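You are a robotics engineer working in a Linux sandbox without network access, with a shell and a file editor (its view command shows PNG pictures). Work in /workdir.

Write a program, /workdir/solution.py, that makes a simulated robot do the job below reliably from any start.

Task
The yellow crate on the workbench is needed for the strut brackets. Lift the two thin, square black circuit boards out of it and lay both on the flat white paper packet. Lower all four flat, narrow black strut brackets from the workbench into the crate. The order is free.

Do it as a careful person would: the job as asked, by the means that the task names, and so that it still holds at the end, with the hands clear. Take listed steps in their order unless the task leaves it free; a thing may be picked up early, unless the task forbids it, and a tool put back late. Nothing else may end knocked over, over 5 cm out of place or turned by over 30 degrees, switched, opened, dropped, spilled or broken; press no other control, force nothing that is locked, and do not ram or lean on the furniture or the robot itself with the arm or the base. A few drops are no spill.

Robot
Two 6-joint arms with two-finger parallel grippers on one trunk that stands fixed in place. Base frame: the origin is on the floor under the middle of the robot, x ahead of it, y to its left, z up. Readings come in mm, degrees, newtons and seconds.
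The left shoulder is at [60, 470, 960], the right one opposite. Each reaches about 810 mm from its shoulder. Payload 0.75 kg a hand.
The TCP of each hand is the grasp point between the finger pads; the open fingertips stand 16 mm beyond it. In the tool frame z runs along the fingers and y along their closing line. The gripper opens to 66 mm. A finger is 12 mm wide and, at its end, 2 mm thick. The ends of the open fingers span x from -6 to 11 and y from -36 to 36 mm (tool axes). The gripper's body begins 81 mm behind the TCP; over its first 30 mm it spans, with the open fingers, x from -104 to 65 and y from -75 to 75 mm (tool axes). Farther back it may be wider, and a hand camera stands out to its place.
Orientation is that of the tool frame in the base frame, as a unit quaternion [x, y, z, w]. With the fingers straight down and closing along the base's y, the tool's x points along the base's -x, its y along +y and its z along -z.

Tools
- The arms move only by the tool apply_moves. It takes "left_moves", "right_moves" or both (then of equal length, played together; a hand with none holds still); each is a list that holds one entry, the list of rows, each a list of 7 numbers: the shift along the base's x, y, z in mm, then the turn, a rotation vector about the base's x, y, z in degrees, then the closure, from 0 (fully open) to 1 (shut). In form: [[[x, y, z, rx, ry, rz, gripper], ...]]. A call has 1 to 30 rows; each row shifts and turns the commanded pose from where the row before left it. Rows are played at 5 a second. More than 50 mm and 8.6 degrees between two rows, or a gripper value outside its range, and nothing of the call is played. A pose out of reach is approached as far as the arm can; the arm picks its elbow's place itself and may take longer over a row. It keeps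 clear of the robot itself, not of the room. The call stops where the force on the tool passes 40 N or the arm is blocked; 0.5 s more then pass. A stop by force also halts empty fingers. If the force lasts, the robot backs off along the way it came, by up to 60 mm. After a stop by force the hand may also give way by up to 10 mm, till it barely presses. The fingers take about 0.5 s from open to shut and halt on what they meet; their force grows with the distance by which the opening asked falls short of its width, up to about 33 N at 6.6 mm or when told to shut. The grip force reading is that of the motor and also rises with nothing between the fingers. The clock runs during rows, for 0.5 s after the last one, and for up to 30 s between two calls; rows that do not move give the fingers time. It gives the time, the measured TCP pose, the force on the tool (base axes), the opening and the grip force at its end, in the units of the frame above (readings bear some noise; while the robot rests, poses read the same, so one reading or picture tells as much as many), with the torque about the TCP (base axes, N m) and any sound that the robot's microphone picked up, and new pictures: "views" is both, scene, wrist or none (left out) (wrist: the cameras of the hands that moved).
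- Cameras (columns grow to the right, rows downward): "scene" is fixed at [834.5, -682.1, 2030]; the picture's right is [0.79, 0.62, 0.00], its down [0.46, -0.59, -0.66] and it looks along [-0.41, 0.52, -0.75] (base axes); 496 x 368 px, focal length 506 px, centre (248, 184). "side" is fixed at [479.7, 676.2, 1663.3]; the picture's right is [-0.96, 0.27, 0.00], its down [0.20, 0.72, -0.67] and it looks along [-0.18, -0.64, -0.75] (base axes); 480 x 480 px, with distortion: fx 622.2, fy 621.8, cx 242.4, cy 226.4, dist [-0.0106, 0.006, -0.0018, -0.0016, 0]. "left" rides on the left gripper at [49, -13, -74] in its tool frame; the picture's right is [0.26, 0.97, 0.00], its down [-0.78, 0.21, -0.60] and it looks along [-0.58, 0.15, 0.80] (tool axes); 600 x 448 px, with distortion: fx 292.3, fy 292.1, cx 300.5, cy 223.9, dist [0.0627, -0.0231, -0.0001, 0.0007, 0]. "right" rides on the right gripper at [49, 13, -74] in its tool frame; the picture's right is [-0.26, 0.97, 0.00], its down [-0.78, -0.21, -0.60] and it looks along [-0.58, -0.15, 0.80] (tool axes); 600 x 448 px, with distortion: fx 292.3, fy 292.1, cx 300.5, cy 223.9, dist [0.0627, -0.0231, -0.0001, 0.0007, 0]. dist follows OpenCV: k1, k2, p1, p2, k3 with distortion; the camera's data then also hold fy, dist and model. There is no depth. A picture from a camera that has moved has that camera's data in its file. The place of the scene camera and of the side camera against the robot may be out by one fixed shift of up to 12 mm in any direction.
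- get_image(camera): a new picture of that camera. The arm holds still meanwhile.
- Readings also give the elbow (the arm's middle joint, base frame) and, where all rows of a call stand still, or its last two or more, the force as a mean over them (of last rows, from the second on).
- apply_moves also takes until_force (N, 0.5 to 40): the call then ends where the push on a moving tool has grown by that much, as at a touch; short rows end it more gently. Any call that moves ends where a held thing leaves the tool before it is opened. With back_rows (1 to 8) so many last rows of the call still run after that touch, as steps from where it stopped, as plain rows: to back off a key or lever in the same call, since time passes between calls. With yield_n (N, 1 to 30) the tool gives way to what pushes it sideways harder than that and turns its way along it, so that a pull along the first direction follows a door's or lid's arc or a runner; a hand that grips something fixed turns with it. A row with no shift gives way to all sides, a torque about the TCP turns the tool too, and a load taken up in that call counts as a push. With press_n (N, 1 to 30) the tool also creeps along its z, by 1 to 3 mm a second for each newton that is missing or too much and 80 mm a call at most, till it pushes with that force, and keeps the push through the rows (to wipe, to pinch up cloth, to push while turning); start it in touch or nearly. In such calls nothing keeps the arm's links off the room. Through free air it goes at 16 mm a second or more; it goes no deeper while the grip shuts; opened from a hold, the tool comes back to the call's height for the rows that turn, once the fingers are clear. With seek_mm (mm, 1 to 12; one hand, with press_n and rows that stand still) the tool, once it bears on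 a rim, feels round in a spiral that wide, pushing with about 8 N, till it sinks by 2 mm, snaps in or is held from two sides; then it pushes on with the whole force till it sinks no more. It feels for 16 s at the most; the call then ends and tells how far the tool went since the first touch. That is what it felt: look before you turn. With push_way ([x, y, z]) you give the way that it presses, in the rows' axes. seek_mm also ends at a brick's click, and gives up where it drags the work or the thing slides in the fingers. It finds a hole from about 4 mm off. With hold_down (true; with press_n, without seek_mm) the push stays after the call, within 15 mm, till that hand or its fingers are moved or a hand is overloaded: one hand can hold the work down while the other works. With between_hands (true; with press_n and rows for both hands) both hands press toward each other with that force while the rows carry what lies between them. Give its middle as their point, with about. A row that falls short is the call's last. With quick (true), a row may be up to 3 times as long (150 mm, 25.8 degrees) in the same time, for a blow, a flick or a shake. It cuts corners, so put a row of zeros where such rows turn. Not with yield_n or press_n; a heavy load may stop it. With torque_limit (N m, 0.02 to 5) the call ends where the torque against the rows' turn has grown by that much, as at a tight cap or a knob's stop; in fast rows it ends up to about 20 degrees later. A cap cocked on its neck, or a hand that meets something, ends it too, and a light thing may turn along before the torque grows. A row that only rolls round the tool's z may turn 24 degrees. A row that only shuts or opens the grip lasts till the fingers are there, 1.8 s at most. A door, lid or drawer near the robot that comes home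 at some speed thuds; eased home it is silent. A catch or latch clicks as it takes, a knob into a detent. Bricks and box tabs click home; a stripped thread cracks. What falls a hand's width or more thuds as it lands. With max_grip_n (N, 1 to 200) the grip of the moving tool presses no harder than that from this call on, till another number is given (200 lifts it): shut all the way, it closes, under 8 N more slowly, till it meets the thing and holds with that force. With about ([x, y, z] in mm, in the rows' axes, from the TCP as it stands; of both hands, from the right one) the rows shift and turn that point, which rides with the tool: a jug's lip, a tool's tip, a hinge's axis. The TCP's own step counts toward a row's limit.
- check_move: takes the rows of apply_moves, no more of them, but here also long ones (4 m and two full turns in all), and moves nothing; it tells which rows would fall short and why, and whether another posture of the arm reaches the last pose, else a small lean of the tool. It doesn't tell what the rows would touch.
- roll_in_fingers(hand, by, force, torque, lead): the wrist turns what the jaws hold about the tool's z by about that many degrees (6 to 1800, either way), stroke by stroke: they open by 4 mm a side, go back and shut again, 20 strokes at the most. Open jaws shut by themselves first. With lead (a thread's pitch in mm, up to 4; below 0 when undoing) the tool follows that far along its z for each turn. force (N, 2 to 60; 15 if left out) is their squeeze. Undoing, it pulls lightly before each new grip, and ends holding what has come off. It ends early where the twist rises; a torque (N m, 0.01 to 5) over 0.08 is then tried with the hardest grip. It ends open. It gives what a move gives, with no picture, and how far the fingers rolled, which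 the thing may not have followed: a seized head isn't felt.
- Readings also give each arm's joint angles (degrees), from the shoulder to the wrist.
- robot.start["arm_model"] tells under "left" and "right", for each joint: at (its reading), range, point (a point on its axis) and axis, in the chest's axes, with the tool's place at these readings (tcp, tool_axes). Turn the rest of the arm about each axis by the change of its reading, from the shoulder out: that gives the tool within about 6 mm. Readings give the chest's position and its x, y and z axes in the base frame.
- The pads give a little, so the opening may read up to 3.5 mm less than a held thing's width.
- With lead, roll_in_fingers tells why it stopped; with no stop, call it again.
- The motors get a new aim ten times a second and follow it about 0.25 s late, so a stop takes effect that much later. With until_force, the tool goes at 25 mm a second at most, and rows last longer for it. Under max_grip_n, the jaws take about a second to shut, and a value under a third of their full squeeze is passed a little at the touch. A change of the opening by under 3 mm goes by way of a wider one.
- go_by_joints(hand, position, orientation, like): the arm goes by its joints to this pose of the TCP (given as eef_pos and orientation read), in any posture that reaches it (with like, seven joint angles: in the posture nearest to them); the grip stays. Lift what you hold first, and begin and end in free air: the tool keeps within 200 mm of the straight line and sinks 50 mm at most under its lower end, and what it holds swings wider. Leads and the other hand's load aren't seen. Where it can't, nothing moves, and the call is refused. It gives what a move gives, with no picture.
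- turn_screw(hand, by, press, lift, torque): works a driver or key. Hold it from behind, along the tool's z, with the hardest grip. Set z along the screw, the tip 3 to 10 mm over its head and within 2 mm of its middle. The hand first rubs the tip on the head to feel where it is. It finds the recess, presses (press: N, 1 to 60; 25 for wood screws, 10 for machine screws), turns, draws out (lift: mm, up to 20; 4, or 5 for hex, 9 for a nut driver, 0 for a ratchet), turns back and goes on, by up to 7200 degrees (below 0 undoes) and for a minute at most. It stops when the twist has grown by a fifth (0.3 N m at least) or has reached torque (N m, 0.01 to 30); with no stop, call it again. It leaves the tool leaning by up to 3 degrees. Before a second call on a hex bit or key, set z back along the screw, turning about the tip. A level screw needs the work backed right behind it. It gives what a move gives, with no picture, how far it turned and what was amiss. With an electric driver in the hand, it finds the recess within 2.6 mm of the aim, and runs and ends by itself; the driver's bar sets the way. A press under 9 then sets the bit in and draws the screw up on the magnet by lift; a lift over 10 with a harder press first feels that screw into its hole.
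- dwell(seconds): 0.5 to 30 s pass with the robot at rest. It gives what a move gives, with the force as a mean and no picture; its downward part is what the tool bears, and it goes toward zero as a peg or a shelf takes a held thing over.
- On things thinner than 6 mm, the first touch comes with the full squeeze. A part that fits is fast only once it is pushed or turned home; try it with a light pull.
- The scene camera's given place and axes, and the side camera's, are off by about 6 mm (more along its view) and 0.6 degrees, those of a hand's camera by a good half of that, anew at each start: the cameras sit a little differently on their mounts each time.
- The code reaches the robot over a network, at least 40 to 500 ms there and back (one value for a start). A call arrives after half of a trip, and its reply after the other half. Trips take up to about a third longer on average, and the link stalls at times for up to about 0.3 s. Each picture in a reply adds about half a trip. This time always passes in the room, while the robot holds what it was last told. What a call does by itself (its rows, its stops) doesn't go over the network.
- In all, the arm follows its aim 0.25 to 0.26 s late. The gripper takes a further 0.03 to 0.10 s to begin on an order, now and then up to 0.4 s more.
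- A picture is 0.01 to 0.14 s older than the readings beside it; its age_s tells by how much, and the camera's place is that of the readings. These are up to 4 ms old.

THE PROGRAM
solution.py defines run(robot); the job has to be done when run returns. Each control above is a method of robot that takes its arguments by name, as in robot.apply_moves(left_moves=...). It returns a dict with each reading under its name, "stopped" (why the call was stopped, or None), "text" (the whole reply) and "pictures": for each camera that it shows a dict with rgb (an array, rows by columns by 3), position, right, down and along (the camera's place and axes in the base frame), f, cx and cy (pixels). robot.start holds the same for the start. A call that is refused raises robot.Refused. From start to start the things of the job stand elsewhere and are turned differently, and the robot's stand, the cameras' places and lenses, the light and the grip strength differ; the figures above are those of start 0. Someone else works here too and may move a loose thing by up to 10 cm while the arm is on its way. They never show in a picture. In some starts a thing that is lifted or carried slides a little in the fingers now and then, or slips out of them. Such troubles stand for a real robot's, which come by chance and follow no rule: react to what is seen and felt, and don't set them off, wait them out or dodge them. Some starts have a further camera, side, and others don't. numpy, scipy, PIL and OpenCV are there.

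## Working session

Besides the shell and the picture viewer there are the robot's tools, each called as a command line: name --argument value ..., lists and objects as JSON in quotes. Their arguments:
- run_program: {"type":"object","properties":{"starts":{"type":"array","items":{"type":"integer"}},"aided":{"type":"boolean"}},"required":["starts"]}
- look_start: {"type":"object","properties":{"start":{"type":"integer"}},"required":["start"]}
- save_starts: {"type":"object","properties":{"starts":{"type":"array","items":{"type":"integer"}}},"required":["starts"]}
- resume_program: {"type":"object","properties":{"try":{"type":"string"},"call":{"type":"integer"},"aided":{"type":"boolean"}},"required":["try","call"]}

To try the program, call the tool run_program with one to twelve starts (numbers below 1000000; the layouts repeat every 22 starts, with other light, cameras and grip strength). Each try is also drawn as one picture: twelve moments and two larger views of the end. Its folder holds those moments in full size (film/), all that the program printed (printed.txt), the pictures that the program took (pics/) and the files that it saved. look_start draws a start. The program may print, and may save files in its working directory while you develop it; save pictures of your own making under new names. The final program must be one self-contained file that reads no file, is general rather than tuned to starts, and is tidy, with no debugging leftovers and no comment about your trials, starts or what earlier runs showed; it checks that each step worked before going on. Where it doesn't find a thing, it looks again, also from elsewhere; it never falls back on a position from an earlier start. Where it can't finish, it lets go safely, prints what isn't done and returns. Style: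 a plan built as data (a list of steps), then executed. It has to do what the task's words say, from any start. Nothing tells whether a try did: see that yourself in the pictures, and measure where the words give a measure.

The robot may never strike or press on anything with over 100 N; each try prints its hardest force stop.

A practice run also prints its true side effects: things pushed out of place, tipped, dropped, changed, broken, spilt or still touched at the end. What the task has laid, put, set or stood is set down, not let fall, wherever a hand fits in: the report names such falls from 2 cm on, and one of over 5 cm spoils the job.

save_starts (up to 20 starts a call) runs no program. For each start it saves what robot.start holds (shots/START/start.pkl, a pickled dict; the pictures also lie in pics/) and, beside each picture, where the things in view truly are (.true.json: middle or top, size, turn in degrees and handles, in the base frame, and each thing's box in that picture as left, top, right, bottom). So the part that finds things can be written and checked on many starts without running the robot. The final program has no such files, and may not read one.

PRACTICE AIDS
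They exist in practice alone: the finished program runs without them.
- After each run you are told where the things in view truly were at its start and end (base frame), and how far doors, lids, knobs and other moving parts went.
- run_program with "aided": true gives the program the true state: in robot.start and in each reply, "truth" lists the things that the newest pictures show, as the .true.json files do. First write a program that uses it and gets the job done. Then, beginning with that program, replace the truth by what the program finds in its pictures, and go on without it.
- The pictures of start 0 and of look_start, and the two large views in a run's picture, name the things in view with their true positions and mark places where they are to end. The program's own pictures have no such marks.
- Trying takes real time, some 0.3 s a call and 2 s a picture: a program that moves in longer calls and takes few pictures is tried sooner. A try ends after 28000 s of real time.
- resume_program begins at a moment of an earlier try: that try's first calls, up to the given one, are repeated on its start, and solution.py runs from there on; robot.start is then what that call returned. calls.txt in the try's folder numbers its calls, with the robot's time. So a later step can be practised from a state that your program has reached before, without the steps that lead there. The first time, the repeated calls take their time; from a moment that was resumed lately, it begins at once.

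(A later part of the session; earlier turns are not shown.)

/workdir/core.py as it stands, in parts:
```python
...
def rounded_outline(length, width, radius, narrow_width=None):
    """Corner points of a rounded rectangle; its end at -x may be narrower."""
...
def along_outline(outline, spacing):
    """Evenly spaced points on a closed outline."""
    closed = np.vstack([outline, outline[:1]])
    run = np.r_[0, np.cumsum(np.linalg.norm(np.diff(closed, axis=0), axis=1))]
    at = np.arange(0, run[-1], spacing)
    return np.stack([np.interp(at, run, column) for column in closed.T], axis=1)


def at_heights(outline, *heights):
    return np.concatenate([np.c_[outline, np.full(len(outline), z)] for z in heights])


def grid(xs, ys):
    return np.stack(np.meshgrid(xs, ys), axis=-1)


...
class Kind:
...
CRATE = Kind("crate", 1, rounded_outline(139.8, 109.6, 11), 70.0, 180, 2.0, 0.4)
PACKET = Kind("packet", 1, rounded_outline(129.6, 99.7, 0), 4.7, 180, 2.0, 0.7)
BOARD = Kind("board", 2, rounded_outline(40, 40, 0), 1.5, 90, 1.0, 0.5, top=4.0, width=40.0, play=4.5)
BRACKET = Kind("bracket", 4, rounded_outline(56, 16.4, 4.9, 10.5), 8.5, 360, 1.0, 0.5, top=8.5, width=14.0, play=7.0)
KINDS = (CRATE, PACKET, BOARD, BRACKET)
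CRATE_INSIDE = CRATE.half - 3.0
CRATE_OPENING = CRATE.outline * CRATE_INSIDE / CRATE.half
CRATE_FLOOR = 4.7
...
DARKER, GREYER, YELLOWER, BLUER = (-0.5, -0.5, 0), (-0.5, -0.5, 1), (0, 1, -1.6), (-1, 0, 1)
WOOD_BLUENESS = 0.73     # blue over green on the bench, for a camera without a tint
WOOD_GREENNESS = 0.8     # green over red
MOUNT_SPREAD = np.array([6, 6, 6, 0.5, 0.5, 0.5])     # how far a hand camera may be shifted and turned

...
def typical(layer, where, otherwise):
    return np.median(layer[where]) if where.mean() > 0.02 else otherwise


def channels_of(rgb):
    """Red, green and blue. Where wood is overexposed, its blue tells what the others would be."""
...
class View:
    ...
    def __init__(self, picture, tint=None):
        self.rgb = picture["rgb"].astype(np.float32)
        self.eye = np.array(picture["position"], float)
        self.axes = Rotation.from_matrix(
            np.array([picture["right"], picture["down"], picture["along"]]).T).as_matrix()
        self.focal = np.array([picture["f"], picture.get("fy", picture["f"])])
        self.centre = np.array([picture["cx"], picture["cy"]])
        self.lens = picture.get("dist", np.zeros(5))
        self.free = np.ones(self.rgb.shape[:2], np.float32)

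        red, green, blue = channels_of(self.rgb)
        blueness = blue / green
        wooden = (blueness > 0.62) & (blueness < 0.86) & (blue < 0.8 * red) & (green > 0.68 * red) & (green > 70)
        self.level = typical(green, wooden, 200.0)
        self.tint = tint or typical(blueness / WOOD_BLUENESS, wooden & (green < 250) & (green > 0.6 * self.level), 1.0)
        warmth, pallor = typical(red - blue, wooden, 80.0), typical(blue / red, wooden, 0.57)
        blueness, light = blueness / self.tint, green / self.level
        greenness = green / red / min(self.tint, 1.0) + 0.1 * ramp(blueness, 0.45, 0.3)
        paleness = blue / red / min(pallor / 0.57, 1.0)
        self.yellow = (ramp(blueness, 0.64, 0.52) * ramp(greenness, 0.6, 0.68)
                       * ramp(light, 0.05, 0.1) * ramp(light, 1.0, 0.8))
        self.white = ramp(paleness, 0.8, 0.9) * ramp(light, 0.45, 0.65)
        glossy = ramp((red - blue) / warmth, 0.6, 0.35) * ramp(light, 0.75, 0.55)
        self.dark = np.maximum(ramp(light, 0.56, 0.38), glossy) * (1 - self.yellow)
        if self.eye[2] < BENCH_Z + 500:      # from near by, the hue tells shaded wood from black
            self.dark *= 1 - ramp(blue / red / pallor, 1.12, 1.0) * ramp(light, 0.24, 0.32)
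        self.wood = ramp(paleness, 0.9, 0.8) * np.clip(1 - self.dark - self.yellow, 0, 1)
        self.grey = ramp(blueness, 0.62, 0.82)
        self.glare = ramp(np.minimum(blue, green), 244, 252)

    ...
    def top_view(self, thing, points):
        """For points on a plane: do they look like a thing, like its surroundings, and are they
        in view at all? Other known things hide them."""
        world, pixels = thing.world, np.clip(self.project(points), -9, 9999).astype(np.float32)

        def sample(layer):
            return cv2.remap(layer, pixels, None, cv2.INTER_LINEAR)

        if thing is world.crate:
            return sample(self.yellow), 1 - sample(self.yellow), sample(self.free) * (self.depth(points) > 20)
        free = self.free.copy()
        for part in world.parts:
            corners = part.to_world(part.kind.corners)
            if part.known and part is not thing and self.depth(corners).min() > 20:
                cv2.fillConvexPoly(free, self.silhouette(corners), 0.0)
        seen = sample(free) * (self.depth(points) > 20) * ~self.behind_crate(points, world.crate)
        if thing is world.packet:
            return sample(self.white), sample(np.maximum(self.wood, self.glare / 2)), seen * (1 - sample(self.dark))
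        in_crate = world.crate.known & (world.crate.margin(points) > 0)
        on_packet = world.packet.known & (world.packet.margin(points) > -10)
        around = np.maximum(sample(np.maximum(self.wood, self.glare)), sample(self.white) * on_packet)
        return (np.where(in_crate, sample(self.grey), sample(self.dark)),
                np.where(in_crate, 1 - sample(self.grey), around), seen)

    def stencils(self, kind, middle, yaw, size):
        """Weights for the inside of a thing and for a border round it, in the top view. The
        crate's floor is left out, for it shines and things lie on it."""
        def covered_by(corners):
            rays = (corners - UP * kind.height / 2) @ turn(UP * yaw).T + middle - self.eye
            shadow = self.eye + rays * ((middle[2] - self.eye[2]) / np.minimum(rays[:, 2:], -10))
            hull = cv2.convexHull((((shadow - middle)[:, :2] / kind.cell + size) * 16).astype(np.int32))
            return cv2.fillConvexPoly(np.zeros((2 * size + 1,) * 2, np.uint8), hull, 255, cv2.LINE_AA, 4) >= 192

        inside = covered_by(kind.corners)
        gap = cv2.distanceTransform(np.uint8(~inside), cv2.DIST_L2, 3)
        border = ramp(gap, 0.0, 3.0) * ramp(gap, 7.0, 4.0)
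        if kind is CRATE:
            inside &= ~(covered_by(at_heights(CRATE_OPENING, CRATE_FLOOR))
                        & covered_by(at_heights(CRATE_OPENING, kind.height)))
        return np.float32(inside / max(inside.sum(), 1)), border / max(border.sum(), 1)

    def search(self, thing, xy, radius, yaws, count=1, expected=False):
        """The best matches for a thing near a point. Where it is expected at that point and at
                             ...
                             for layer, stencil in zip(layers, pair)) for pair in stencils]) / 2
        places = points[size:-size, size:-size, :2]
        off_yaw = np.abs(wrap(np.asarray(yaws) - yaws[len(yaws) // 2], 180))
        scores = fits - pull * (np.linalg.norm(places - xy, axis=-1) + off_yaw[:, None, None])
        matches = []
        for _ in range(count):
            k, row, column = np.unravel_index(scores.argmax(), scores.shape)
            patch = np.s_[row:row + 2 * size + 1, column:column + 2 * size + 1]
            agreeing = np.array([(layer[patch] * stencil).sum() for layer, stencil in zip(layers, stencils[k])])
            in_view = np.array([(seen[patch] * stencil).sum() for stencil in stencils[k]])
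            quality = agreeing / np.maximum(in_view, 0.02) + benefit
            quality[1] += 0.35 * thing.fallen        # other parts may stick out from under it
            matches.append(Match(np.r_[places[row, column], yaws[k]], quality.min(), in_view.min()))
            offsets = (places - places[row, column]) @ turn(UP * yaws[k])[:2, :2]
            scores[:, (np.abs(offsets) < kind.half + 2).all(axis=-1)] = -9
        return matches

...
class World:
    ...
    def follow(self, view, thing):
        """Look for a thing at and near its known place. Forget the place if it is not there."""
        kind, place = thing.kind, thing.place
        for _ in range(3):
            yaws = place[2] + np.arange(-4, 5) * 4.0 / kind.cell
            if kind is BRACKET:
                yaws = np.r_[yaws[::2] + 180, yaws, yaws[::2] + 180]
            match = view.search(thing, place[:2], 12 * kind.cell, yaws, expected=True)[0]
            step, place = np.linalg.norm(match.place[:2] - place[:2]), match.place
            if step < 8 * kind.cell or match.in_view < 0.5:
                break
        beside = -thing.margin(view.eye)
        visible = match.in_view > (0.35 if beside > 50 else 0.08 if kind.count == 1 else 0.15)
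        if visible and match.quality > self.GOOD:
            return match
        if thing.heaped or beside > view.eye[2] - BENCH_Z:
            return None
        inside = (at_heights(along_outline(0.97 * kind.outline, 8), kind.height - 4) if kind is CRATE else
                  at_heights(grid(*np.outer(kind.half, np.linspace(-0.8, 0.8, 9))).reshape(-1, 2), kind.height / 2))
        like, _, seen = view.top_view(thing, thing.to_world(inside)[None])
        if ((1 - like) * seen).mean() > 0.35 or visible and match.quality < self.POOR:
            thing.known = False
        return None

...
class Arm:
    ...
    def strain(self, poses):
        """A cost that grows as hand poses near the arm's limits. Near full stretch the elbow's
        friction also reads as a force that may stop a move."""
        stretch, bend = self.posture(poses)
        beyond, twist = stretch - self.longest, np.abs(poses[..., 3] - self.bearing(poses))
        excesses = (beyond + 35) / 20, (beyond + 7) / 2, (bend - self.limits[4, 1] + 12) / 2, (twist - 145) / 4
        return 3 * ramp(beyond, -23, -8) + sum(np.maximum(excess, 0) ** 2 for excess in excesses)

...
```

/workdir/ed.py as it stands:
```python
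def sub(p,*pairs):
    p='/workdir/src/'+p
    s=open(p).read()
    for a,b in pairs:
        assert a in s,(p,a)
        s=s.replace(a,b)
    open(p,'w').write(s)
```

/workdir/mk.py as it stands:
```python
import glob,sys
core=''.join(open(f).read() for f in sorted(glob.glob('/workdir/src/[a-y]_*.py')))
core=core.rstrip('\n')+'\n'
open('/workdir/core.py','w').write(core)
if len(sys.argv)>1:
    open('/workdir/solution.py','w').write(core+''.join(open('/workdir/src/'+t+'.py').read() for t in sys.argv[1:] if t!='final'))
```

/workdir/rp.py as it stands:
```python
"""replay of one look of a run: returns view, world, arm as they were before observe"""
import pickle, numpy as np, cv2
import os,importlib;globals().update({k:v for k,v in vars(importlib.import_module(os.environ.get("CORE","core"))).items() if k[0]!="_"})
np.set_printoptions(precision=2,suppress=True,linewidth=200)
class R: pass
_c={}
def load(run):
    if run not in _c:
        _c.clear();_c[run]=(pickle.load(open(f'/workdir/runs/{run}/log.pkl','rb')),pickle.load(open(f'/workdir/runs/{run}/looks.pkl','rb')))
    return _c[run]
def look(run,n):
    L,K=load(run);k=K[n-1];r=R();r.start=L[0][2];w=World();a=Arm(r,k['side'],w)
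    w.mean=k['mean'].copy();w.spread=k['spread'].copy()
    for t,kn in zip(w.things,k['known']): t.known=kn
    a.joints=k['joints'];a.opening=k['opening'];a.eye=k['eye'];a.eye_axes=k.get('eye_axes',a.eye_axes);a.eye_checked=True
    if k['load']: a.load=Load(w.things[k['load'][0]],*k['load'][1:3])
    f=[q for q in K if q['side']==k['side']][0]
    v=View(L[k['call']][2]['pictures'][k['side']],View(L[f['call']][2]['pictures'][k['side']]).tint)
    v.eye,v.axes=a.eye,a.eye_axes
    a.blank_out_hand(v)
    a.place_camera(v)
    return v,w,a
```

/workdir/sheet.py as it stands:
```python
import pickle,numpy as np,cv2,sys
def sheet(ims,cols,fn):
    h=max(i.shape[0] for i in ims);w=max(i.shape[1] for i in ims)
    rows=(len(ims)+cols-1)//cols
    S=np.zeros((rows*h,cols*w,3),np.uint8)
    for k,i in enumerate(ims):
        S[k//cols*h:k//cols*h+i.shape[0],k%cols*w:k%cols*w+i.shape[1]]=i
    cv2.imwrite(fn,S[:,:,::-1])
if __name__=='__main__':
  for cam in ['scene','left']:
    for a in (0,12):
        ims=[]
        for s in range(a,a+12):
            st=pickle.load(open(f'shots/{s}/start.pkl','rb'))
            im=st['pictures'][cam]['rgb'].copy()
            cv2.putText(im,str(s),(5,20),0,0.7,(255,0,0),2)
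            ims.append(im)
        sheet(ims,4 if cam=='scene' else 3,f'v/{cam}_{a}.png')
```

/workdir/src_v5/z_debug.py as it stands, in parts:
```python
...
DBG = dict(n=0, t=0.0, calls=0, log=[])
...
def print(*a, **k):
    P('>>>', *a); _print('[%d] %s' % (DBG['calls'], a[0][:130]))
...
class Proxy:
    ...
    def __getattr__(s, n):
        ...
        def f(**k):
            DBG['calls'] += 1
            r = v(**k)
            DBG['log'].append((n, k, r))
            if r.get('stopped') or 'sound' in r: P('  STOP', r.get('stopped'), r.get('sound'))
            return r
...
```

```bash
cd /workdir && cp core.py core_v7.py && python3 - <<'EOF'
from ed import sub
sub('a_geometry.py',('''BOARD = Kind("board", 2, rounded_outline(40, 40, 0), 1.5, 90, 1.0, 0.5, top=4.0, width=40.0, play=4.5)
BRACKET = Kind("bracket", 4, rounded_outline(56, 16.4, 4.9, 10.5), 8.5, 360, 1.0, 0.5, top=8.5, width=14.0, play=7.0)
''','''BOARD = Kind("board", 2, rounded_outline(40, 40, 0), 1.5, 90, 1.0, 0.5,
             top=4.0, width=40.0, play=4.5)
BRACKET = Kind("bracket", 4, rounded_outline(56, 16.4, 4.9, 10.5), 8.5, 360, 1.0, 0.5,
               top=8.5, width=14.0, play=7.0)
'''))
sub('b_vision.py',
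('''WOOD_BLUENESS = 0.73     # blue over green on the bench, for a camera without a tint
WOOD_GREENNESS = 0.8     # green over red
''','''# Colour ratios of the bench for a camera without a tint: blue to green, green to red, blue to red.
WOOD_BLUENESS, WOOD_GREENNESS, WOOD_PALLOR = 0.73, 0.8, 0.57
'''),
('''        self.free = np.ones(self.rgb.shape[:2], np.float32)

        red, green, blue = channels_of(self.rgb)
        blueness = blue / green
        wooden = (blueness > 0.62) & (blueness < 0.86) & (blue < 0.8 * red) & (green > 0.68 * red) & (green > 70)
        self.level = typical(green, wooden, 200.0)
        self.tint = tint or typical(blueness / WOOD_BLUENESS, wooden & (green < 250) & (green > 0.6 * self.level), 1.0)
        warmth, pallor = typical(red - blue, wooden, 80.0), typical(blue / red, wooden, 0.57)
        blueness, light''','''        self.free = np.ones(self.rgb.shape[:2], np.float32)      # 0 where the robot hides the room

        # The bench's wood tells the picture's exposure and the camera's tint.
        red, green, blue = channels_of(self.rgb)
        blueness = blue / green
        wooden = ((blueness > 0.62) & (blueness < 0.86) & (blue < 0.8 * red)
                  & (green > 0.68 * red) & (green > 70))
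        self.level = typical(green, wooden, 200.0)
        well_lit = (green < 250) & (green > 0.6 * self.level)
        self.tint = tint or typical(blueness / WOOD_BLUENESS, wooden & well_lit, 1.0)
        warmth, pallor = typical(red - blue, wooden, 80.0), typical(blue / red, wooden, WOOD_PALLOR)

        # Layers that tell, from 0 to 1, how much each pixel looks like a material.
        blueness, light'''),
('min(pallor / 0.57, 1.0)','min(pallor / WOOD_PALLOR, 1.0)'),
('''            return sample(self.white), sample(np.maximum(self.wood, self.glare / 2)), seen * (1 - sample(self.dark))
''','''            around = sample(np.maximum(self.wood, self.glare / 2))       # glare may be either
            return sample(self.white), around, seen * (1 - sample(self.dark))
'''),
('''            return cv2.fillConvexPoly(np.zeros((2 * size + 1,) * 2, np.uint8), hull, 255, cv2.LINE_AA, 4) >= 192
''','''            blank = np.zeros((2 * size + 1,) * 2, np.uint8)
            return cv2.fillConvexPoly(blank, hull, 255, cv2.LINE_AA, 4) >= 192
'''),
('''            agreeing = np.array([(layer[patch] * stencil).sum() for layer, stencil in zip(layers, stencils[k])])
''','''            agreeing = np.array([(layer[patch] * stencil).sum()
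                                 for layer, stencil in zip(layers, stencils[k])])
'''),
('''        inside = (at_heights(along_outline(0.97 * kind.outline, 8), kind.height - 4) if kind is CRATE else
                  at_heights(grid(*np.outer(kind.half, np.linspace(-0.8, 0.8, 9))).reshape(-1, 2), kind.height / 2))
''','''        if kind is CRATE:
            inside = at_heights(along_outline(0.97 * kind.outline, 8), kind.height - 4)
        else:
            face = grid(*np.outer(kind.half, np.linspace(-0.8, 0.8, 9)))
            inside = at_heights(face.reshape(-1, 2), kind.height / 2)
'''))
sub('c_arm.py',('''        excesses = (beyond + 35) / 20, (beyond + 7) / 2, (bend - self.limits[4, 1] + 12) / 2, (twist - 145) / 4
''','''        excesses = ((beyond + 35) / 20, (beyond + 7) / 2,
                    (bend - self.limits[4, 1] + 12) / 2, (twist - 145) / 4)
'''))
EOF
python3 mk.py final && awk 'length>110' solution.py | wc -l
R="035_start80 035_start88 033_start57"
(CORE=core_v7 python3 t36.py 0 $R | tail -1) & python3 t36.py 0 $R | tail -1; wait
cp solution.py final_v2.py; rm -rf src_v6; cp -r src src_v6; cd /tmp && python3 -c "
import importlib.util as u;s=u.spec_from_file_location('s','/workdir/solution.py');m=u.module_from_spec(s);s.loader.exec_module(m);print(m.run)"; grep -n "^import\|^from" /workdir/solution.py
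```

```text
0
start80 tint 0.99 level 162 {}; start88 tint 0.97 level 177 {}; start80 tint 0.99 level 162 {}; start88 tint 0.97 level 177 {}; <function run at 0x7fbb8d8b5e40>
8:from dataclasses import dataclass
9:from typing import Callable, NamedTuple
11:import cv2
12:import numpy as np
13:from scipy.ndimage import map_coordinates
14:from scipy.spatial.transform import Rotation
Traceback (most recent call last):
  File "/workdir/t36.py", line 6, in <module>
    L,K=load(run);side=K[0]['side'];pics=[L[k['call']][2]['pictures'][side] for k in K]
                                          ~~~~~~~~~~~~~~~~~~~~~~~~~~~^^^^^^
KeyError: 'left'
Traceback (most recent call last):
  File "/workdir/t36.py", line 6, in <module>
    L,K=load(run);side=K[0]['side'];pics=[L[k['call']][2]['pictures'][side] for k in K]
                                          ~~~~~~~~~~~~~~~~~~~~~~~~~~~^^^^^^
KeyError: 'left'
```

```bash
cd /workdir && R="035_start80 035_start88 032_start57"
(CORE=core_v7 python3 t36.py 0 $R | tail -1 > v/a.txt) & python3 t36.py 0 $R | tail -1 > v/b.txt; wait; cat v/a.txt v/b.txt; cmp solution.py final_v2.py && echo final
```

```text
TOTAL 0.0 {'OFF br': 1, 'find bo': 6, 'find br': 30, 'find cr': 3, 'find pa': 7, 'see bo': 57, 'see br': 107, 'see cr': 30, 'see pa': 16}
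TOTAL 0.0 {'OFF br': 1, 'find bo': 6, 'find br': 30, 'find cr': 3, 'find pa': 7, 'see bo': 57, 'see br': 107, 'see cr': 30, 'see pa': 16}
final
```

run_program --starts '[110,118,1011,2024,3037,4042,5055,6061,7079,8083,9097,10120]'

```text
start 110: the program ran to its end; ended at 296 s after 184 calls; force stops 0; side effects: none; picture: runs/037_start110/film.png
truly, at the start (base frame, mm): square sensor board middle [272.0, 173.0, 907.0], turned -45.0 degrees; white packet middle [522.0, 255.0, 902.0], turned -113.0 degrees; square sensor board middle [307.0, 208.0, 908.0], turned -45.0 degrees; strut bracket middle [410.0, 123.0, 904.0], turned -174.0 degrees; yellow crate middle [289.0, 190.0, 936.0], turned -45.0 degrees; strut bracket middle [432.0, 164.0, 904.0], turned -81.0 degrees; strut bracket middle [462.0, 132.0, 904.0], turned -82.0 degrees; strut bracket middle [442.0, 79.0, 904.0], turned -79.0 degrees; nut bag middle [364.0, 341.0, 909.0], turned -18.0 degrees; lock nut middle [400.0, 317.0, 902.0], turned -45.0 degrees; lock nut middle [399.0, 329.0, 902.0], turned -25.0 degrees; round pod lid middle [616.0, 449.0, 1014.0], turned -17.0 degrees; parachute pod middle [616.0, 449.0, 955.0], turned -17.0 degrees
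truly, at the end (base frame, mm): square sensor board middle [551.0, 243.0, 907.0], turned 67.0 degrees; white packet middle [522.0, 255.0, 902.0], turned -113.0 degrees; square sensor board middle [489.0, 269.0, 907.0], turned 68.0 degrees; strut bracket middle [303.0, 216.0, 908.0], turned -134.0 degrees; yellow crate middle [293.0, 183.0, 935.0], turned -44.0 degrees; strut bracket middle [282.0, 151.0, 908.0], turned -135.0 degrees; strut bracket middle [328.0, 202.0, 908.0], turned 46.0 degrees; strut bracket middle [259.0, 170.0, 908.0], turned -134.0 degrees; nut bag middle [364.0, 341.0, 909.0], turned -18.0 degrees; lock nut middle [399.0, 329.0, 902.0], turned -25.0 degrees; lock nut middle [400.0, 317.0, 902.0], turned -45.0 degrees; round pod lid middle [616.0, 449.0, 1014.0], turned -17.0 degrees; parachute pod middle [616.0, 449.0, 955.0], turned -17.0 degrees
The job is done.

start 118: the program ran to its end; ended at 537 s after 297 calls; force stops 0; side effects: none; picture: runs/037_start118/film.png
truly, at the start (base frame, mm): square sensor board middle [414.0, 30.0, 907.0], turned -90.0 degrees; white packet middle [635.0, -160.0, 902.0], turned -172.0 degrees; square sensor board middle [465.0, 30.0, 908.0], turned -90.0 degrees; strut bracket middle [477.0, -103.0, 904.0], turned 141.0 degrees; yellow crate middle [439.0, 30.0, 936.0], turned -90.0 degrees; strut bracket middle [522.0, -90.0, 904.0], turned -126.0 degrees; strut bracket middle [520.0, -134.0, 904.0], turned -127.0 degrees; strut bracket middle [469.0, -157.0, 904.0], turned -124.0 degrees; nut bag middle [598.0, 84.0, 909.0], turned -63.0 degrees
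truly, at the end (base frame, mm): square sensor board middle [620.0, -197.0, 907.0], turned -80.0 degrees; white packet middle [636.0, -162.0, 902.0], turned -172.0 degrees; square sensor board middle [620.0, -139.0, 907.0], turned -65.0 degrees; strut bracket middle [425.0, 43.0, 917.0], turned 4.0 degrees; yellow crate middle [444.0, 25.0, 935.0], turned -88.0 degrees; strut bracket middle [471.0, 38.0, 908.0], turned -92.0 degrees; strut bracket middle [431.0, 12.0, 908.0], turned -175.0 degrees; strut bracket middle [422.0, 43.0, 908.0], turned -177.0 degrees; hex driver middle [422.0, -707.0, 909.0], turned 73.0 degrees; hex driver middle [539.0, -716.0, 908.0], turned 4.0 degrees; screw drawer middle [538.0, -757.0, 923.0], turned -76.0 degrees
lay board 2 on the packet: the packet keeps turning up elsewhere
lay board 1 on the packet: the packet keeps turning up elsewhere
lay board 1 on the packet: the packet keeps turning up elsewhere
The job is done.

start 1011: the program ran to its end; ended at 357 s after 189 calls; force stops 0; side effects: none; picture: runs/037_start1011/film.png
truly, at the start (base frame, mm): square sensor board middle [414.0, -70.0, 907.0], turned -90.0 degrees; white packet middle [639.0, -284.0, 902.0], turned 76.0 degrees; square sensor board middle [465.0, -70.0, 908.0], turned -90.0 degrees; strut bracket middle [477.0, -203.0, 904.0], turned 141.0 degrees; yellow crate middle [439.0, -70.0, 936.0], turned -90.0 degrees; strut bracket middle [522.0, -190.0, 904.0], turned -126.0 degrees; strut bracket middle [520.0, -233.0, 904.0], turned -127.0 degrees; strut bracket middle [469.0, -256.0, 904.0], turned -124.0 degrees
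truly, at the end (base frame, mm): square sensor board middle [658.0, -296.0, 907.0], turned -91.0 degrees; white packet middle [639.0, -286.0, 902.0], turned 76.0 degrees; square sensor board middle [609.0, -279.0, 907.0], turned -96.0 degrees; strut bracket middle [474.0, -77.0, 917.0], turned -175.0 degrees; yellow crate middle [439.0, -69.0, 935.0], turned -88.0 degrees; strut bracket middle [410.0, -83.0, 908.0], turned -177.0 degrees; strut bracket middle [419.0, -57.0, 908.0], turned -177.0 degrees; strut bracket middle [474.0, -78.0, 908.0], turned -177.0 degrees
The job is done.

start 2024: the program ran to its end; ended at 323 s after 181 calls; force stops 0; side effects: none; picture: runs/037_start2024/film.png
truly, at the start (base frame, mm): square sensor board middle [272.0, 173.0, 907.0], turned -45.0 degrees; white packet middle [522.0, 255.0, 902.0], turned -113.0 degrees; square sensor board middle [307.0, 208.0, 908.0], turned -45.0 degrees; strut bracket middle [410.0, 123.0, 904.0], turned -174.0 degrees; yellow crate middle [289.0, 190.0, 936.0], turned -45.0 degrees; strut bracket middle [432.0, 164.0, 904.0], turned -81.0 degrees; strut bracket middle [462.0, 132.0, 904.0], turned -82.0 degrees; strut bracket middle [442.0, 79.0, 904.0], turned -79.0 degrees; nut bag middle [364.0, 341.0, 909.0], turned -18.0 degrees; lock nut middle [400.0, 317.0, 902.0], turned -45.0 degrees; lock nut middle [399.0, 329.0, 902.0], turned -25.0 degrees; round pod lid middle [616.0, 449.0, 1014.0], turned -17.0 degrees; parachute pod middle [616.0, 449.0, 955.0], turned -17.0 degrees
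truly, at the end (base frame, mm): square sensor board middle [554.0, 242.0, 907.0], turned 65.0 degrees; white packet middle [522.0, 254.0, 902.0], turned -113.0 degrees; square sensor board middle [491.0, 268.0, 907.0], turned -112.0 degrees; strut bracket middle [301.0, 221.0, 908.0], turned -134.0 degrees; yellow crate middle [288.0, 187.0, 935.0], turned -44.0 degrees; strut bracket middle [274.0, 155.0, 908.0], turned -135.0 degrees; strut bracket middle [322.0, 199.0, 908.0], turned 48.0 degrees; strut bracket middle [255.0, 175.0, 908.0], turned -129.0 degrees; nut bag middle [364.0, 341.0, 909.0], turned -18.0 degrees; lock nut middle [399.0, 329.0, 902.0], turned -25.0 degrees; lock nut middle [400.0, 317.0, 902.0], turned -45.0 degrees; round pod lid middle [616.0, 449.0, 1014.0], turned -17.0 degrees; parachute pod middle [616.0, 449.0, 955.0], turned -17.0 degrees
The job is done.

start 3037: the program ran to its end; ended at 288 s after 183 calls; force stops 0; side effects: none; picture: runs/037_start3037/film.png
truly, at the start (base frame, mm): square sensor board middle [414.0, -70.0, 907.0], turned -90.0 degrees; white packet middle [627.0, -196.0, 902.0], turned -108.0 degrees; square sensor board middle [465.0, -70.0, 908.0], turned -90.0 degrees; strut bracket middle [477.0, -203.0, 904.0], turned 141.0 degrees; yellow crate middle [439.0, -70.0, 936.0], turned -90.0 degrees; strut bracket middle [522.0, -190.0, 904.0], turned -126.0 degrees; strut bracket middle [520.0, -233.0, 904.0], turned -127.0 degrees; strut bracket middle [469.0, -256.0, 904.0], turned -124.0 degrees
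truly, at the end (base frame, mm): square sensor board middle [647.0, -214.0, 907.0], turned -50.0 degrees; white packet middle [626.0, -195.0, 902.0], turned -108.0 degrees; square sensor board middle [600.0, -192.0, 907.0], turned -37.0 degrees; strut bracket middle [407.0, -84.0, 908.0], turned -179.0 degrees; yellow crate middle [438.0, -70.0, 935.0], turned -88.0 degrees; strut bracket middle [405.0, -56.0, 908.0], turned -176.0 degrees; strut bracket middle [467.0, -52.0, 908.0], turned 179.0 degrees; strut bracket middle [471.0, -82.0, 908.0], turned 180.0 degrees
The job is done.

start 4042: the program ran to its end; ended at 276 s after 178 calls; force stops 0; side effects: none; picture: runs/037_start4042/film.png
truly, at the start (base frame, mm): square sensor board middle [364.0, -70.0, 907.0], turned -90.0 degrees; white packet middle [583.0, -278.0, 902.0], turned -163.0 degrees; square sensor board middle [415.0, -70.0, 908.0], turned -90.0 degrees; strut bracket middle [427.0, -203.0, 904.0], turned 141.0 degrees; yellow crate middle [389.0, -70.0, 936.0], turned -90.0 degrees; strut bracket middle [472.0, -190.0, 904.0], turned -126.0 degrees; strut bracket middle [470.0, -233.0, 904.0], turned -127.0 degrees; strut bracket middle [419.0, -256.0, 904.0], turned -124.0 degrees; nut bag middle [548.0, -16.0, 909.0], turned -63.0 degrees
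truly, at the end (base frame, mm): square sensor board middle [570.0, -251.0, 907.0], turned -71.0 degrees; white packet middle [583.0, -279.0, 902.0], turned -163.0 degrees; square sensor board middle [594.0, -308.0, 907.0], turned -72.0 degrees; strut bracket middle [418.0, -88.0, 908.0], turned -179.0 degrees; yellow crate middle [388.0, -73.0, 935.0], turned -88.0 degrees; strut bracket middle [358.0, -89.0, 908.0], turned -180.0 degrees; strut bracket middle [359.0, -60.0, 908.0], turned -177.0 degrees; strut bracket middle [418.0, -59.0, 908.0], turned -177.0 degrees; cap screw middle [438.0, -782.0, 902.0], turned 111.0 degrees
The job is done.

start 5055: the program ran to its end; ended at 330 s after 187 calls; force stops 0; side effects: none; picture: runs/037_start5055/film.png
truly, at the start (base frame, mm): square sensor board middle [364.0, -20.0, 907.0], turned -90.0 degrees; white packet middle [581.0, -148.0, 902.0], turned 78.0 degrees; square sensor board middle [415.0, -20.0, 908.0], turned -90.0 degrees; strut bracket middle [427.0, -153.0, 904.0], turned 141.0 degrees; yellow crate middle [389.0, -20.0, 936.0], turned -90.0 degrees; strut bracket middle [472.0, -140.0, 904.0], turned -126.0 degrees; strut bracket middle [470.0, -184.0, 904.0], turned -127.0 degrees; strut bracket middle [419.0, -207.0, 904.0], turned -124.0 degrees
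truly, at the end (base frame, mm): square sensor board middle [603.0, -164.0, 907.0], turned -77.0 degrees; white packet middle [579.0, -148.0, 902.0], turned 78.0 degrees; square sensor board middle [549.0, -146.0, 907.0], turned -20.0 degrees; strut bracket middle [419.0, -31.0, 917.0], turned -179.0 degrees; yellow crate middle [388.0, -18.0, 935.0], turned -90.0 degrees; strut bracket middle [357.0, -35.0, 908.0], turned -177.0 degrees; strut bracket middle [370.0, -4.0, 908.0], turned -176.0 degrees; strut bracket middle [416.0, -32.0, 908.0], turned 180.0 degrees; hex driver middle [372.0, -757.0, 909.0], turned 73.0 degrees; hex driver middle [489.0, -766.0, 908.0], turned 4.0 degrees
The job is done.

start 6061: the program ran to its end; ended at 299 s after 190 calls; force stops 0; side effects: none; picture: runs/037_start6061/film.png
truly, at the start (base frame, mm): square sensor board middle [364.0, -20.0, 907.0], turned -90.0 degrees; white packet middle [570.0, -138.0, 902.0], turned 166.0 degrees; square sensor board middle [415.0, -20.0, 908.0], turned -90.0 degrees; strut bracket middle [427.0, -153.0, 904.0], turned 141.0 degrees; yellow crate middle [389.0, -20.0, 936.0], turned -90.0 degrees; strut bracket middle [472.0, -140.0, 904.0], turned -126.0 degrees; strut bracket middle [470.0, -184.0, 904.0], turned -127.0 degrees; strut bracket middle [419.0, -207.0, 904.0], turned -124.0 degrees; nut bag middle [548.0, 34.0, 909.0], turned -63.0 degrees
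truly, at the end (base frame, mm): square sensor board middle [570.0, -116.0, 907.0], turned -30.0 degrees; white packet middle [570.0, -142.0, 902.0], turned 167.0 degrees; square sensor board middle [562.0, -171.0, 907.0], turned -95.0 degrees; strut bracket middle [357.0, -35.0, 908.0], turned 179.0 degrees; yellow crate middle [388.0, -17.0, 935.0], turned -90.0 degrees; strut bracket middle [354.0, -5.0, 908.0], turned -177.0 degrees; strut bracket middle [419.0, -1.0, 908.0], turned -178.0 degrees; strut bracket middle [420.0, -31.0, 908.0], turned 179.0 degrees; hex driver middle [372.0, -757.0, 909.0], turned 73.0 degrees; hex driver middle [489.0, -766.0, 908.0], turned 4.0 degrees; cap screw middle [445.0, -813.0, 915.0], turned 55.0 degrees
The job is done.

start 7079: the program ran to its end; ended at 4643 s after 2571 calls; force stops 0; side effects: none; picture: runs/037_start7079/film.png
truly, at the start (base frame, mm): square sensor board middle [364.0, -20.0, 907.0], turned -90.0 degrees; white packet middle [581.0, -148.0, 902.0], turned 78.0 degrees; square sensor board middle [415.0, -20.0, 908.0], turned -90.0 degrees; strut bracket middle [427.0, -153.0, 904.0], turned 141.0 degrees; yellow crate middle [389.0, -20.0, 936.0], turned -90.0 degrees; strut bracket middle [472.0, -140.0, 904.0], turned -126.0 degrees; strut bracket middle [470.0, -184.0, 904.0], turned -127.0 degrees; strut bracket middle [419.0, -207.0, 904.0], turned -124.0 degrees; nut bag middle [548.0, 34.0, 909.0], turned -63.0 degrees
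truly, at the end (base frame, mm): square sensor board middle [600.0, -160.0, 907.0], turned 12.0 degrees; white packet middle [579.0, -147.0, 902.0], turned 78.0 degrees; square sensor board middle [548.0, -143.0, 907.0], turned -26.0 degrees; strut bracket middle [358.0, -37.0, 908.0], turned 179.0 degrees; yellow crate middle [387.0, -20.0, 935.0], turned -88.0 degrees; strut bracket middle [363.0, -9.0, 908.0], turned -179.0 degrees; strut bracket middle [418.0, -33.0, 908.0], turned -175.0 degrees; strut bracket middle [417.0, -204.0, 907.0], turned -135.0 degrees; hex driver middle [372.0, -757.0, 909.0], turned 73.0 degrees; hex driver middle [489.0, -766.0, 908.0], turned 4.0 degrees; cap screw middle [445.0, -820.0, 915.0], turned 20.0 degrees
lay board 2 on the packet: stopped in row 8 (right hand): the held thing left the tool; the commanded pose is now the measured one
lay board 2 on the packet: the hand has no room at the board
lower bracket 4 into the crate: the bracket keeps turning up elsewhere
lower bracket 4 into the crate: the bracket keeps turning up elsewhere
lower bracket 4 into the crate: the bracket keeps turning up elsewhere
lower bracket 4 into the crate: the bracket keeps turning up elsewhere
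lower bracket 4 into the crate: the bracket keeps turning up elsewhere
lower bracket 4 into the crate: the bracket keeps turning up elsewhere
lower bracket 4 into the crate: the bracket keeps turning up elsewhere
lower bracket 4 into the crate: the bracket keeps turning up elsewhere
lower bracket 4 into the crate: the bracket keeps turning up elsewhere
lower bracket 4 into the crate: the bracket keeps turning up elsewhere
lower bracket 4 into the crate: the bracket keeps turning up elsewhere
lower bracket 4 into the crate: the bracket keeps turning up elsewhere
lower bracket 4 into the crate: the bracket keeps turning up elsewhere
Not done: lower bracket 4 into the crate

start 8083: the program ran to its end; ended at 305 s after 180 calls; force stops 0; side effects: none; picture: runs/037_start8083/film.png
truly, at the start (base frame, mm): square sensor board middle [364.0, -20.0, 907.0], turned -90.0 degrees; white packet middle [575.0, -228.0, 902.0], turned -155.0 degrees; square sensor board middle [415.0, -20.0, 908.0], turned -90.0 degrees; strut bracket middle [427.0, -153.0, 904.0], turned 141.0 degrees; yellow crate middle [389.0, -20.0, 936.0], turned -90.0 degrees; strut bracket middle [472.0, -140.0, 904.0], turned -126.0 degrees; strut bracket middle [470.0, -184.0, 904.0], turned -127.0 degrees; strut bracket middle [419.0, -207.0, 904.0], turned -124.0 degrees
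truly, at the end (base frame, mm): square sensor board middle [556.0, -205.0, 907.0], turned -65.0 degrees; white packet middle [575.0, -229.0, 902.0], turned -155.0 degrees; square sensor board middle [586.0, -259.0, 907.0], turned -64.0 degrees; strut bracket middle [422.0, -5.0, 908.0], turned -160.0 degrees; yellow crate middle [389.0, -17.0, 935.0], turned -89.0 degrees; strut bracket middle [355.0, -33.0, 908.0], turned -174.0 degrees; strut bracket middle [368.0, -3.0, 908.0], turned -177.0 degrees; strut bracket middle [412.0, -32.0, 908.0], turned -180.0 degrees; hex driver middle [372.0, -757.0, 909.0], turned 73.0 degrees; hex driver middle [489.0, -766.0, 908.0], turned 4.0 degrees; cap screw middle [445.0, -813.0, 915.0], turned 55.0 degrees
The job is done.

start 9097: the program ran to its end; ended at 309 s after 188 calls; force stops 0; side effects: none; picture: runs/037_start9097/film.png
truly, at the start (base frame, mm): square sensor board middle [364.0, -20.0, 907.0], turned -90.0 degrees; white packet middle [570.0, -138.0, 902.0], turned 167.0 degrees; square sensor board middle [415.0, -20.0, 908.0], turned -90.0 degrees; strut bracket middle [427.0, -153.0, 904.0], turned 141.0 degrees; yellow crate middle [389.0, -20.0, 936.0], turned -90.0 degrees; strut bracket middle [472.0, -140.0, 904.0], turned -126.0 degrees; strut bracket middle [470.0, -183.0, 904.0], turned -127.0 degrees; strut bracket middle [419.0, -206.0, 904.0], turned -124.0 degrees
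truly, at the end (base frame, mm): square sensor board middle [564.0, -112.0, 907.0], turned -32.0 degrees; white packet middle [566.0, -135.0, 902.0], turned 166.0 degrees; square sensor board middle [560.0, -166.0, 907.0], turned -24.0 degrees; strut bracket middle [427.0, 2.0, 908.0], turned -167.0 degrees; yellow crate middle [389.0, -16.0, 935.0], turned -89.0 degrees; strut bracket middle [360.0, -34.0, 908.0], turned -179.0 degrees; strut bracket middle [370.0, -1.0, 908.0], turned -177.0 degrees; strut bracket middle [422.0, -25.0, 908.0], turned -179.0 degrees; cap screw middle [438.0, -732.0, 902.0], turned 111.0 degrees; hex driver middle [372.0, -757.0, 909.0], turned 73.0 degrees; hex driver middle [489.0, -765.0, 908.0], turned 4.0 degrees; cap screw middle [447.0, -798.0, 919.0], turned -84.0 degrees; cap screw middle [450.0, -805.0, 918.0], turned 120.0 degrees; cap screw middle [445.0, -813.0, 915.0], turned 55.0 degrees; cap screw middle [454.0, -813.0, 918.0], turned 80.0 degrees; cap screw middle [451.0, -820.0, 920.0], turned 82.0 degrees
The job is done.

start 10120: the program ran to its end; ended at 285 s after 181 calls; force stops 0; side effects: none; picture: runs/037_start10120/film.png
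truly, at the start (base frame, mm): square sensor board middle [272.0, 173.0, 907.0], turned -45.0 degrees; white packet middle [522.0, 255.0, 902.0], turned -113.0 degrees; square sensor board middle [307.0, 208.0, 908.0], turned -45.0 degrees; strut bracket middle [410.0, 123.0, 904.0], turned -174.0 degrees; yellow crate middle [289.0, 190.0, 936.0], turned -45.0 degrees; strut bracket middle [432.0, 164.0, 904.0], turned -81.0 degrees; strut bracket middle [462.0, 132.0, 904.0], turned -82.0 degrees; strut bracket middle [442.0, 79.0, 904.0], turned -79.0 degrees; nut bag middle [364.0, 341.0, 909.0], turned -18.0 degrees; lock nut middle [400.0, 317.0, 902.0], turned -45.0 degrees; lock nut middle [399.0, 329.0, 902.0], turned -25.0 degrees; round pod lid middle [616.0, 449.0, 1014.0], turned -17.0 degrees; parachute pod middle [616.0, 449.0, 955.0], turned -17.0 degrees
truly, at the end (base frame, mm): square sensor board middle [496.0, 268.0, 907.0], turned 68.0 degrees; white packet middle [523.0, 257.0, 902.0], turned -113.0 degrees; square sensor board middle [549.0, 246.0, 907.0], turned -112.0 degrees; strut bracket middle [301.0, 220.0, 908.0], turned -135.0 degrees; yellow crate middle [288.0, 190.0, 935.0], turned -45.0 degrees; strut bracket middle [274.0, 150.0, 908.0], turned -137.0 degrees; strut bracket middle [318.0, 200.0, 908.0], turned 39.0 degrees; strut bracket middle [254.0, 174.0, 908.0], turned -134.0 degrees; nut bag middle [364.0, 342.0, 909.0], turned -18.0 degrees; lock nut middle [399.0, 329.0, 902.0], turned -25.0 degrees; lock nut middle [400.0, 317.0, 902.0], turned -45.0 degrees; round pod lid middle [616.0, 449.0, 1014.0], turned -17.0 degrees; parachute pod middle [616.0, 449.0, 955.0], turned -17.0 degrees
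The job is done.
```

```bash
cd /workdir; ls runs/037_start7079 | head; ls runs/037_start7079/pics | wc -l; ls runs/037_start7079/pics | grep png | head -40 | tr '\n' ' '; sed -n 50,64p runs/037_start7079/calls.txt | cut -c1-150
```

```text
calls.txt
film
film.png
pics
printed.txt
solution.py
2346
000_left.png 000_right.png 000_scene.png 000_side.png 001_side.png 002_scene.png 004_right.png 007_right.png 009_right.png 012_right.png 014_right.png 018_right.png 020_right.png 026_right.png 036_right.png 047_right.png 050_right.png 054_right.png 057_right.png 063_right.png 079_right.png 082_right.png 084_right.png 087_right.png 089_right.png 092_right.png 094_side.png 095_scene.png 099_right.png 1000_right.png 1004_right.png 1006_right.png 1008_right.png 1010_right.png 1012_right.png 1014_right.png 1016_side.png 1017_scene.png 1019_right.png 101_right.png 50 78.3 s apply_moves
51 78.4 s get_image
52 79.9 s apply_moves
53 81.1 s apply_moves
54 82.3 s apply_moves
55 83.5 s apply_moves
56 85.3 s apply_moves
57 86.3 s apply_moves
58 88.9 s apply_moves
59 91.5 s apply_moves
60 93.6 s apply_moves
61 94.8 s apply_moves
62 97.5 s apply_moves
63 99.5 s apply_moves
64 99.6 s get_image
```

```bash
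cd /workdir && python3 - <<'EOF'
import glob,cv2,re
from sheet import sheet
fs=sorted(glob.glob('runs/037_start7079/pics/*_right.png'),key=lambda f:int(re.search(r'/(\d+)_',f).group(1)))
print([int(re.search(r'/(\d+)_',f).group(1)) for f in fs[:110]])
sel=[fs[i] for i in (15,16,18,19,20,21,22,23,26,60,75,80)]
ims=[]
for f in sel:
    im=cv2.resize(cv2.imread(f)[:,:,::-1],(450,336),interpolation=cv2.INTER_AREA).copy();cv2.putText(im,f.split('/')[-1][:4],(5,325),0,0.7,(255,255,0),2);ims.append(im)
sheet(ims,4,'v/s.png')
EOF
```

```text
[37, 37, 37, 37, 37, 37, 37, 37, 37, 37, 37, 37, 37, 37, 37, 37, 37, 37, 37, 37, 37, 37, 37, 37, 37, 37, 37, 37, 37, 37, 37, 37, 37, 37, 37, 37, 37, 37, 37, 37, 37, 37, 37, 37, 37, 37, 37, 37, 37, 37, 37, 37, 37, 37, 37, 37, 37, 37, 37, 37, 37, 37, 37, 37, 37, 37, 37, 37, 37, 37, 37, 37, 37, 37, 37, 37, 37, 37, 37, 37, 37, 37, 37, 37, 37, 37, 37, 37, 37, 37, 37, 37, 37, 37, 37, 37, 37, 37, 37, 37, 37, 37, 37, 37, 37, 37, 37, 37, 37, 37]
```

View /workdir/v/s.png

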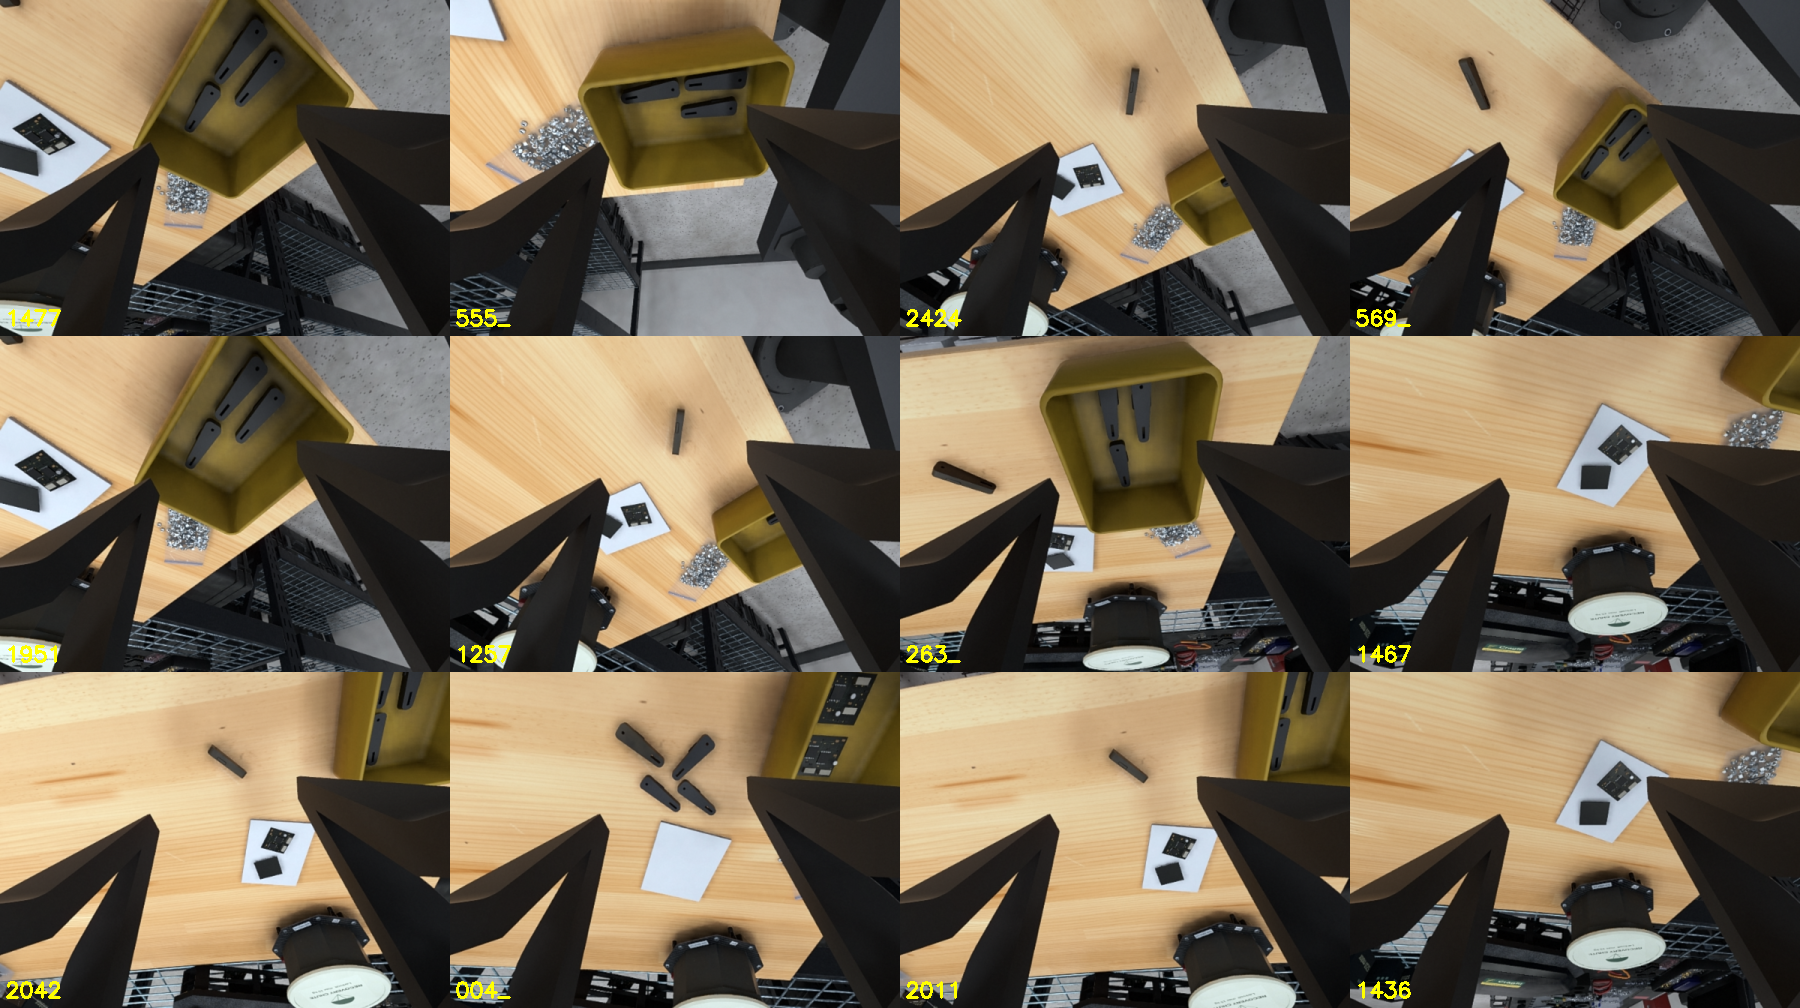

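```bash
cd /workdir && python3 - <<'EOF'
from ed import sub
sub('z_debug.py',("            DBG['calls'] += 1\n","            DBG['calls'] += 1\n            if DBG['calls'] > DBG.get('cap', 400): raise KeyError('call cap')\n"))
EOF
python3 mk.py z_debug; echo "DBG['cap'] = 300" >> solution.py
```

```text
(no output)
```

run_program --starts '[118,7079]'

```text
start 118: the program ran to its end; ended at 390 s after 213 calls; force stops 0; side effects: none; picture: runs/038_start118/film.png
truly, at the start (base frame, mm): square sensor board middle [414.0, 30.0, 907.0], turned -90.0 degrees; white packet middle [635.0, -160.0, 902.0], turned -172.0 degrees; square sensor board middle [465.0, 30.0, 908.0], turned -90.0 degrees; strut bracket middle [477.0, -103.0, 904.0], turned 141.0 degrees; yellow crate middle [439.0, 30.0, 936.0], turned -90.0 degrees; strut bracket middle [522.0, -90.0, 904.0], turned -126.0 degrees; strut bracket middle [520.0, -134.0, 904.0], turned -127.0 degrees; strut bracket middle [469.0, -157.0, 904.0], turned -124.0 degrees; nut bag middle [598.0, 84.0, 909.0], turned -63.0 degrees
truly, at the end (base frame, mm): square sensor board middle [622.0, -195.0, 907.0], turned -74.0 degrees; white packet middle [636.0, -161.0, 902.0], turned -172.0 degrees; square sensor board middle [619.0, -139.0, 907.0], turned -64.0 degrees; strut bracket middle [430.0, 42.0, 917.0], turned 6.0 degrees; yellow crate middle [442.0, 26.0, 935.0], turned -88.0 degrees; strut bracket middle [472.0, 39.0, 908.0], turned -96.0 degrees; strut bracket middle [426.0, 9.0, 908.0], turned -180.0 degrees; strut bracket middle [420.0, 42.0, 908.0], turned 180.0 degrees; hex driver middle [422.0, -707.0, 909.0], turned 73.0 degrees; hex driver middle [539.0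, -716.0, 908.0], turned 4.0 degrees; screw drawer middle [538.0, -757.0, 923.0], turned -76.0 degrees
[213] The job is done.

start 7079: the program ran to its end; ended at 316 s after 198 calls; force stops 0; side effects: none; picture: runs/038_start7079/film.png
truly, at the start (base frame, mm): square sensor board middle [364.0, -20.0, 907.0], turned -90.0 degrees; white packet middle [581.0, -148.0, 902.0], turned 78.0 degrees; square sensor board middle [415.0, -20.0, 908.0], turned -90.0 degrees; strut bracket middle [427.0, -153.0, 904.0], turned 141.0 degrees; yellow crate middle [389.0, -20.0, 936.0], turned -90.0 degrees; strut bracket middle [472.0, -140.0, 904.0], turned -126.0 degrees; strut bracket middle [470.0, -184.0, 904.0], turned -127.0 degrees; strut bracket middle [419.0, -207.0, 904.0], turned -124.0 degrees; nut bag middle [548.0, 34.0, 909.0], turned -63.0 degrees
truly, at the end (base frame, mm): square sensor board middle [597.0, -163.0, 907.0], turned -37.0 degrees; white packet middle [579.0, -146.0, 902.0], turned 78.0 degrees; square sensor board middle [549.0, -144.0, 907.0], turned -24.0 degrees; strut bracket middle [420.0, -33.0, 917.0], turned 180.0 degrees; yellow crate middle [387.0, -18.0, 935.0], turned -89.0 degrees; strut bracket middle [356.0, -36.0, 908.0], turned -176.0 degrees; strut bracket middle [367.0, -4.0, 908.0], turned -176.0 degrees; strut bracket middle [416.0, -33.0, 908.0], turned 180.0 degrees; hex driver middle [372.0, -757.0, 909.0], turned 73.0 degrees; hex driver middle [489.0, -766.0, 908.0], turned 4.0 degrees; cap screw middle [445.0, -813.0, 915.0], turned 55.0 degrees
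[56] lay board 2 on the packet: stopped in row 8 (right hand): the held thing left the tool; the commanded pose is now the measured one
[198] The job is done.
```

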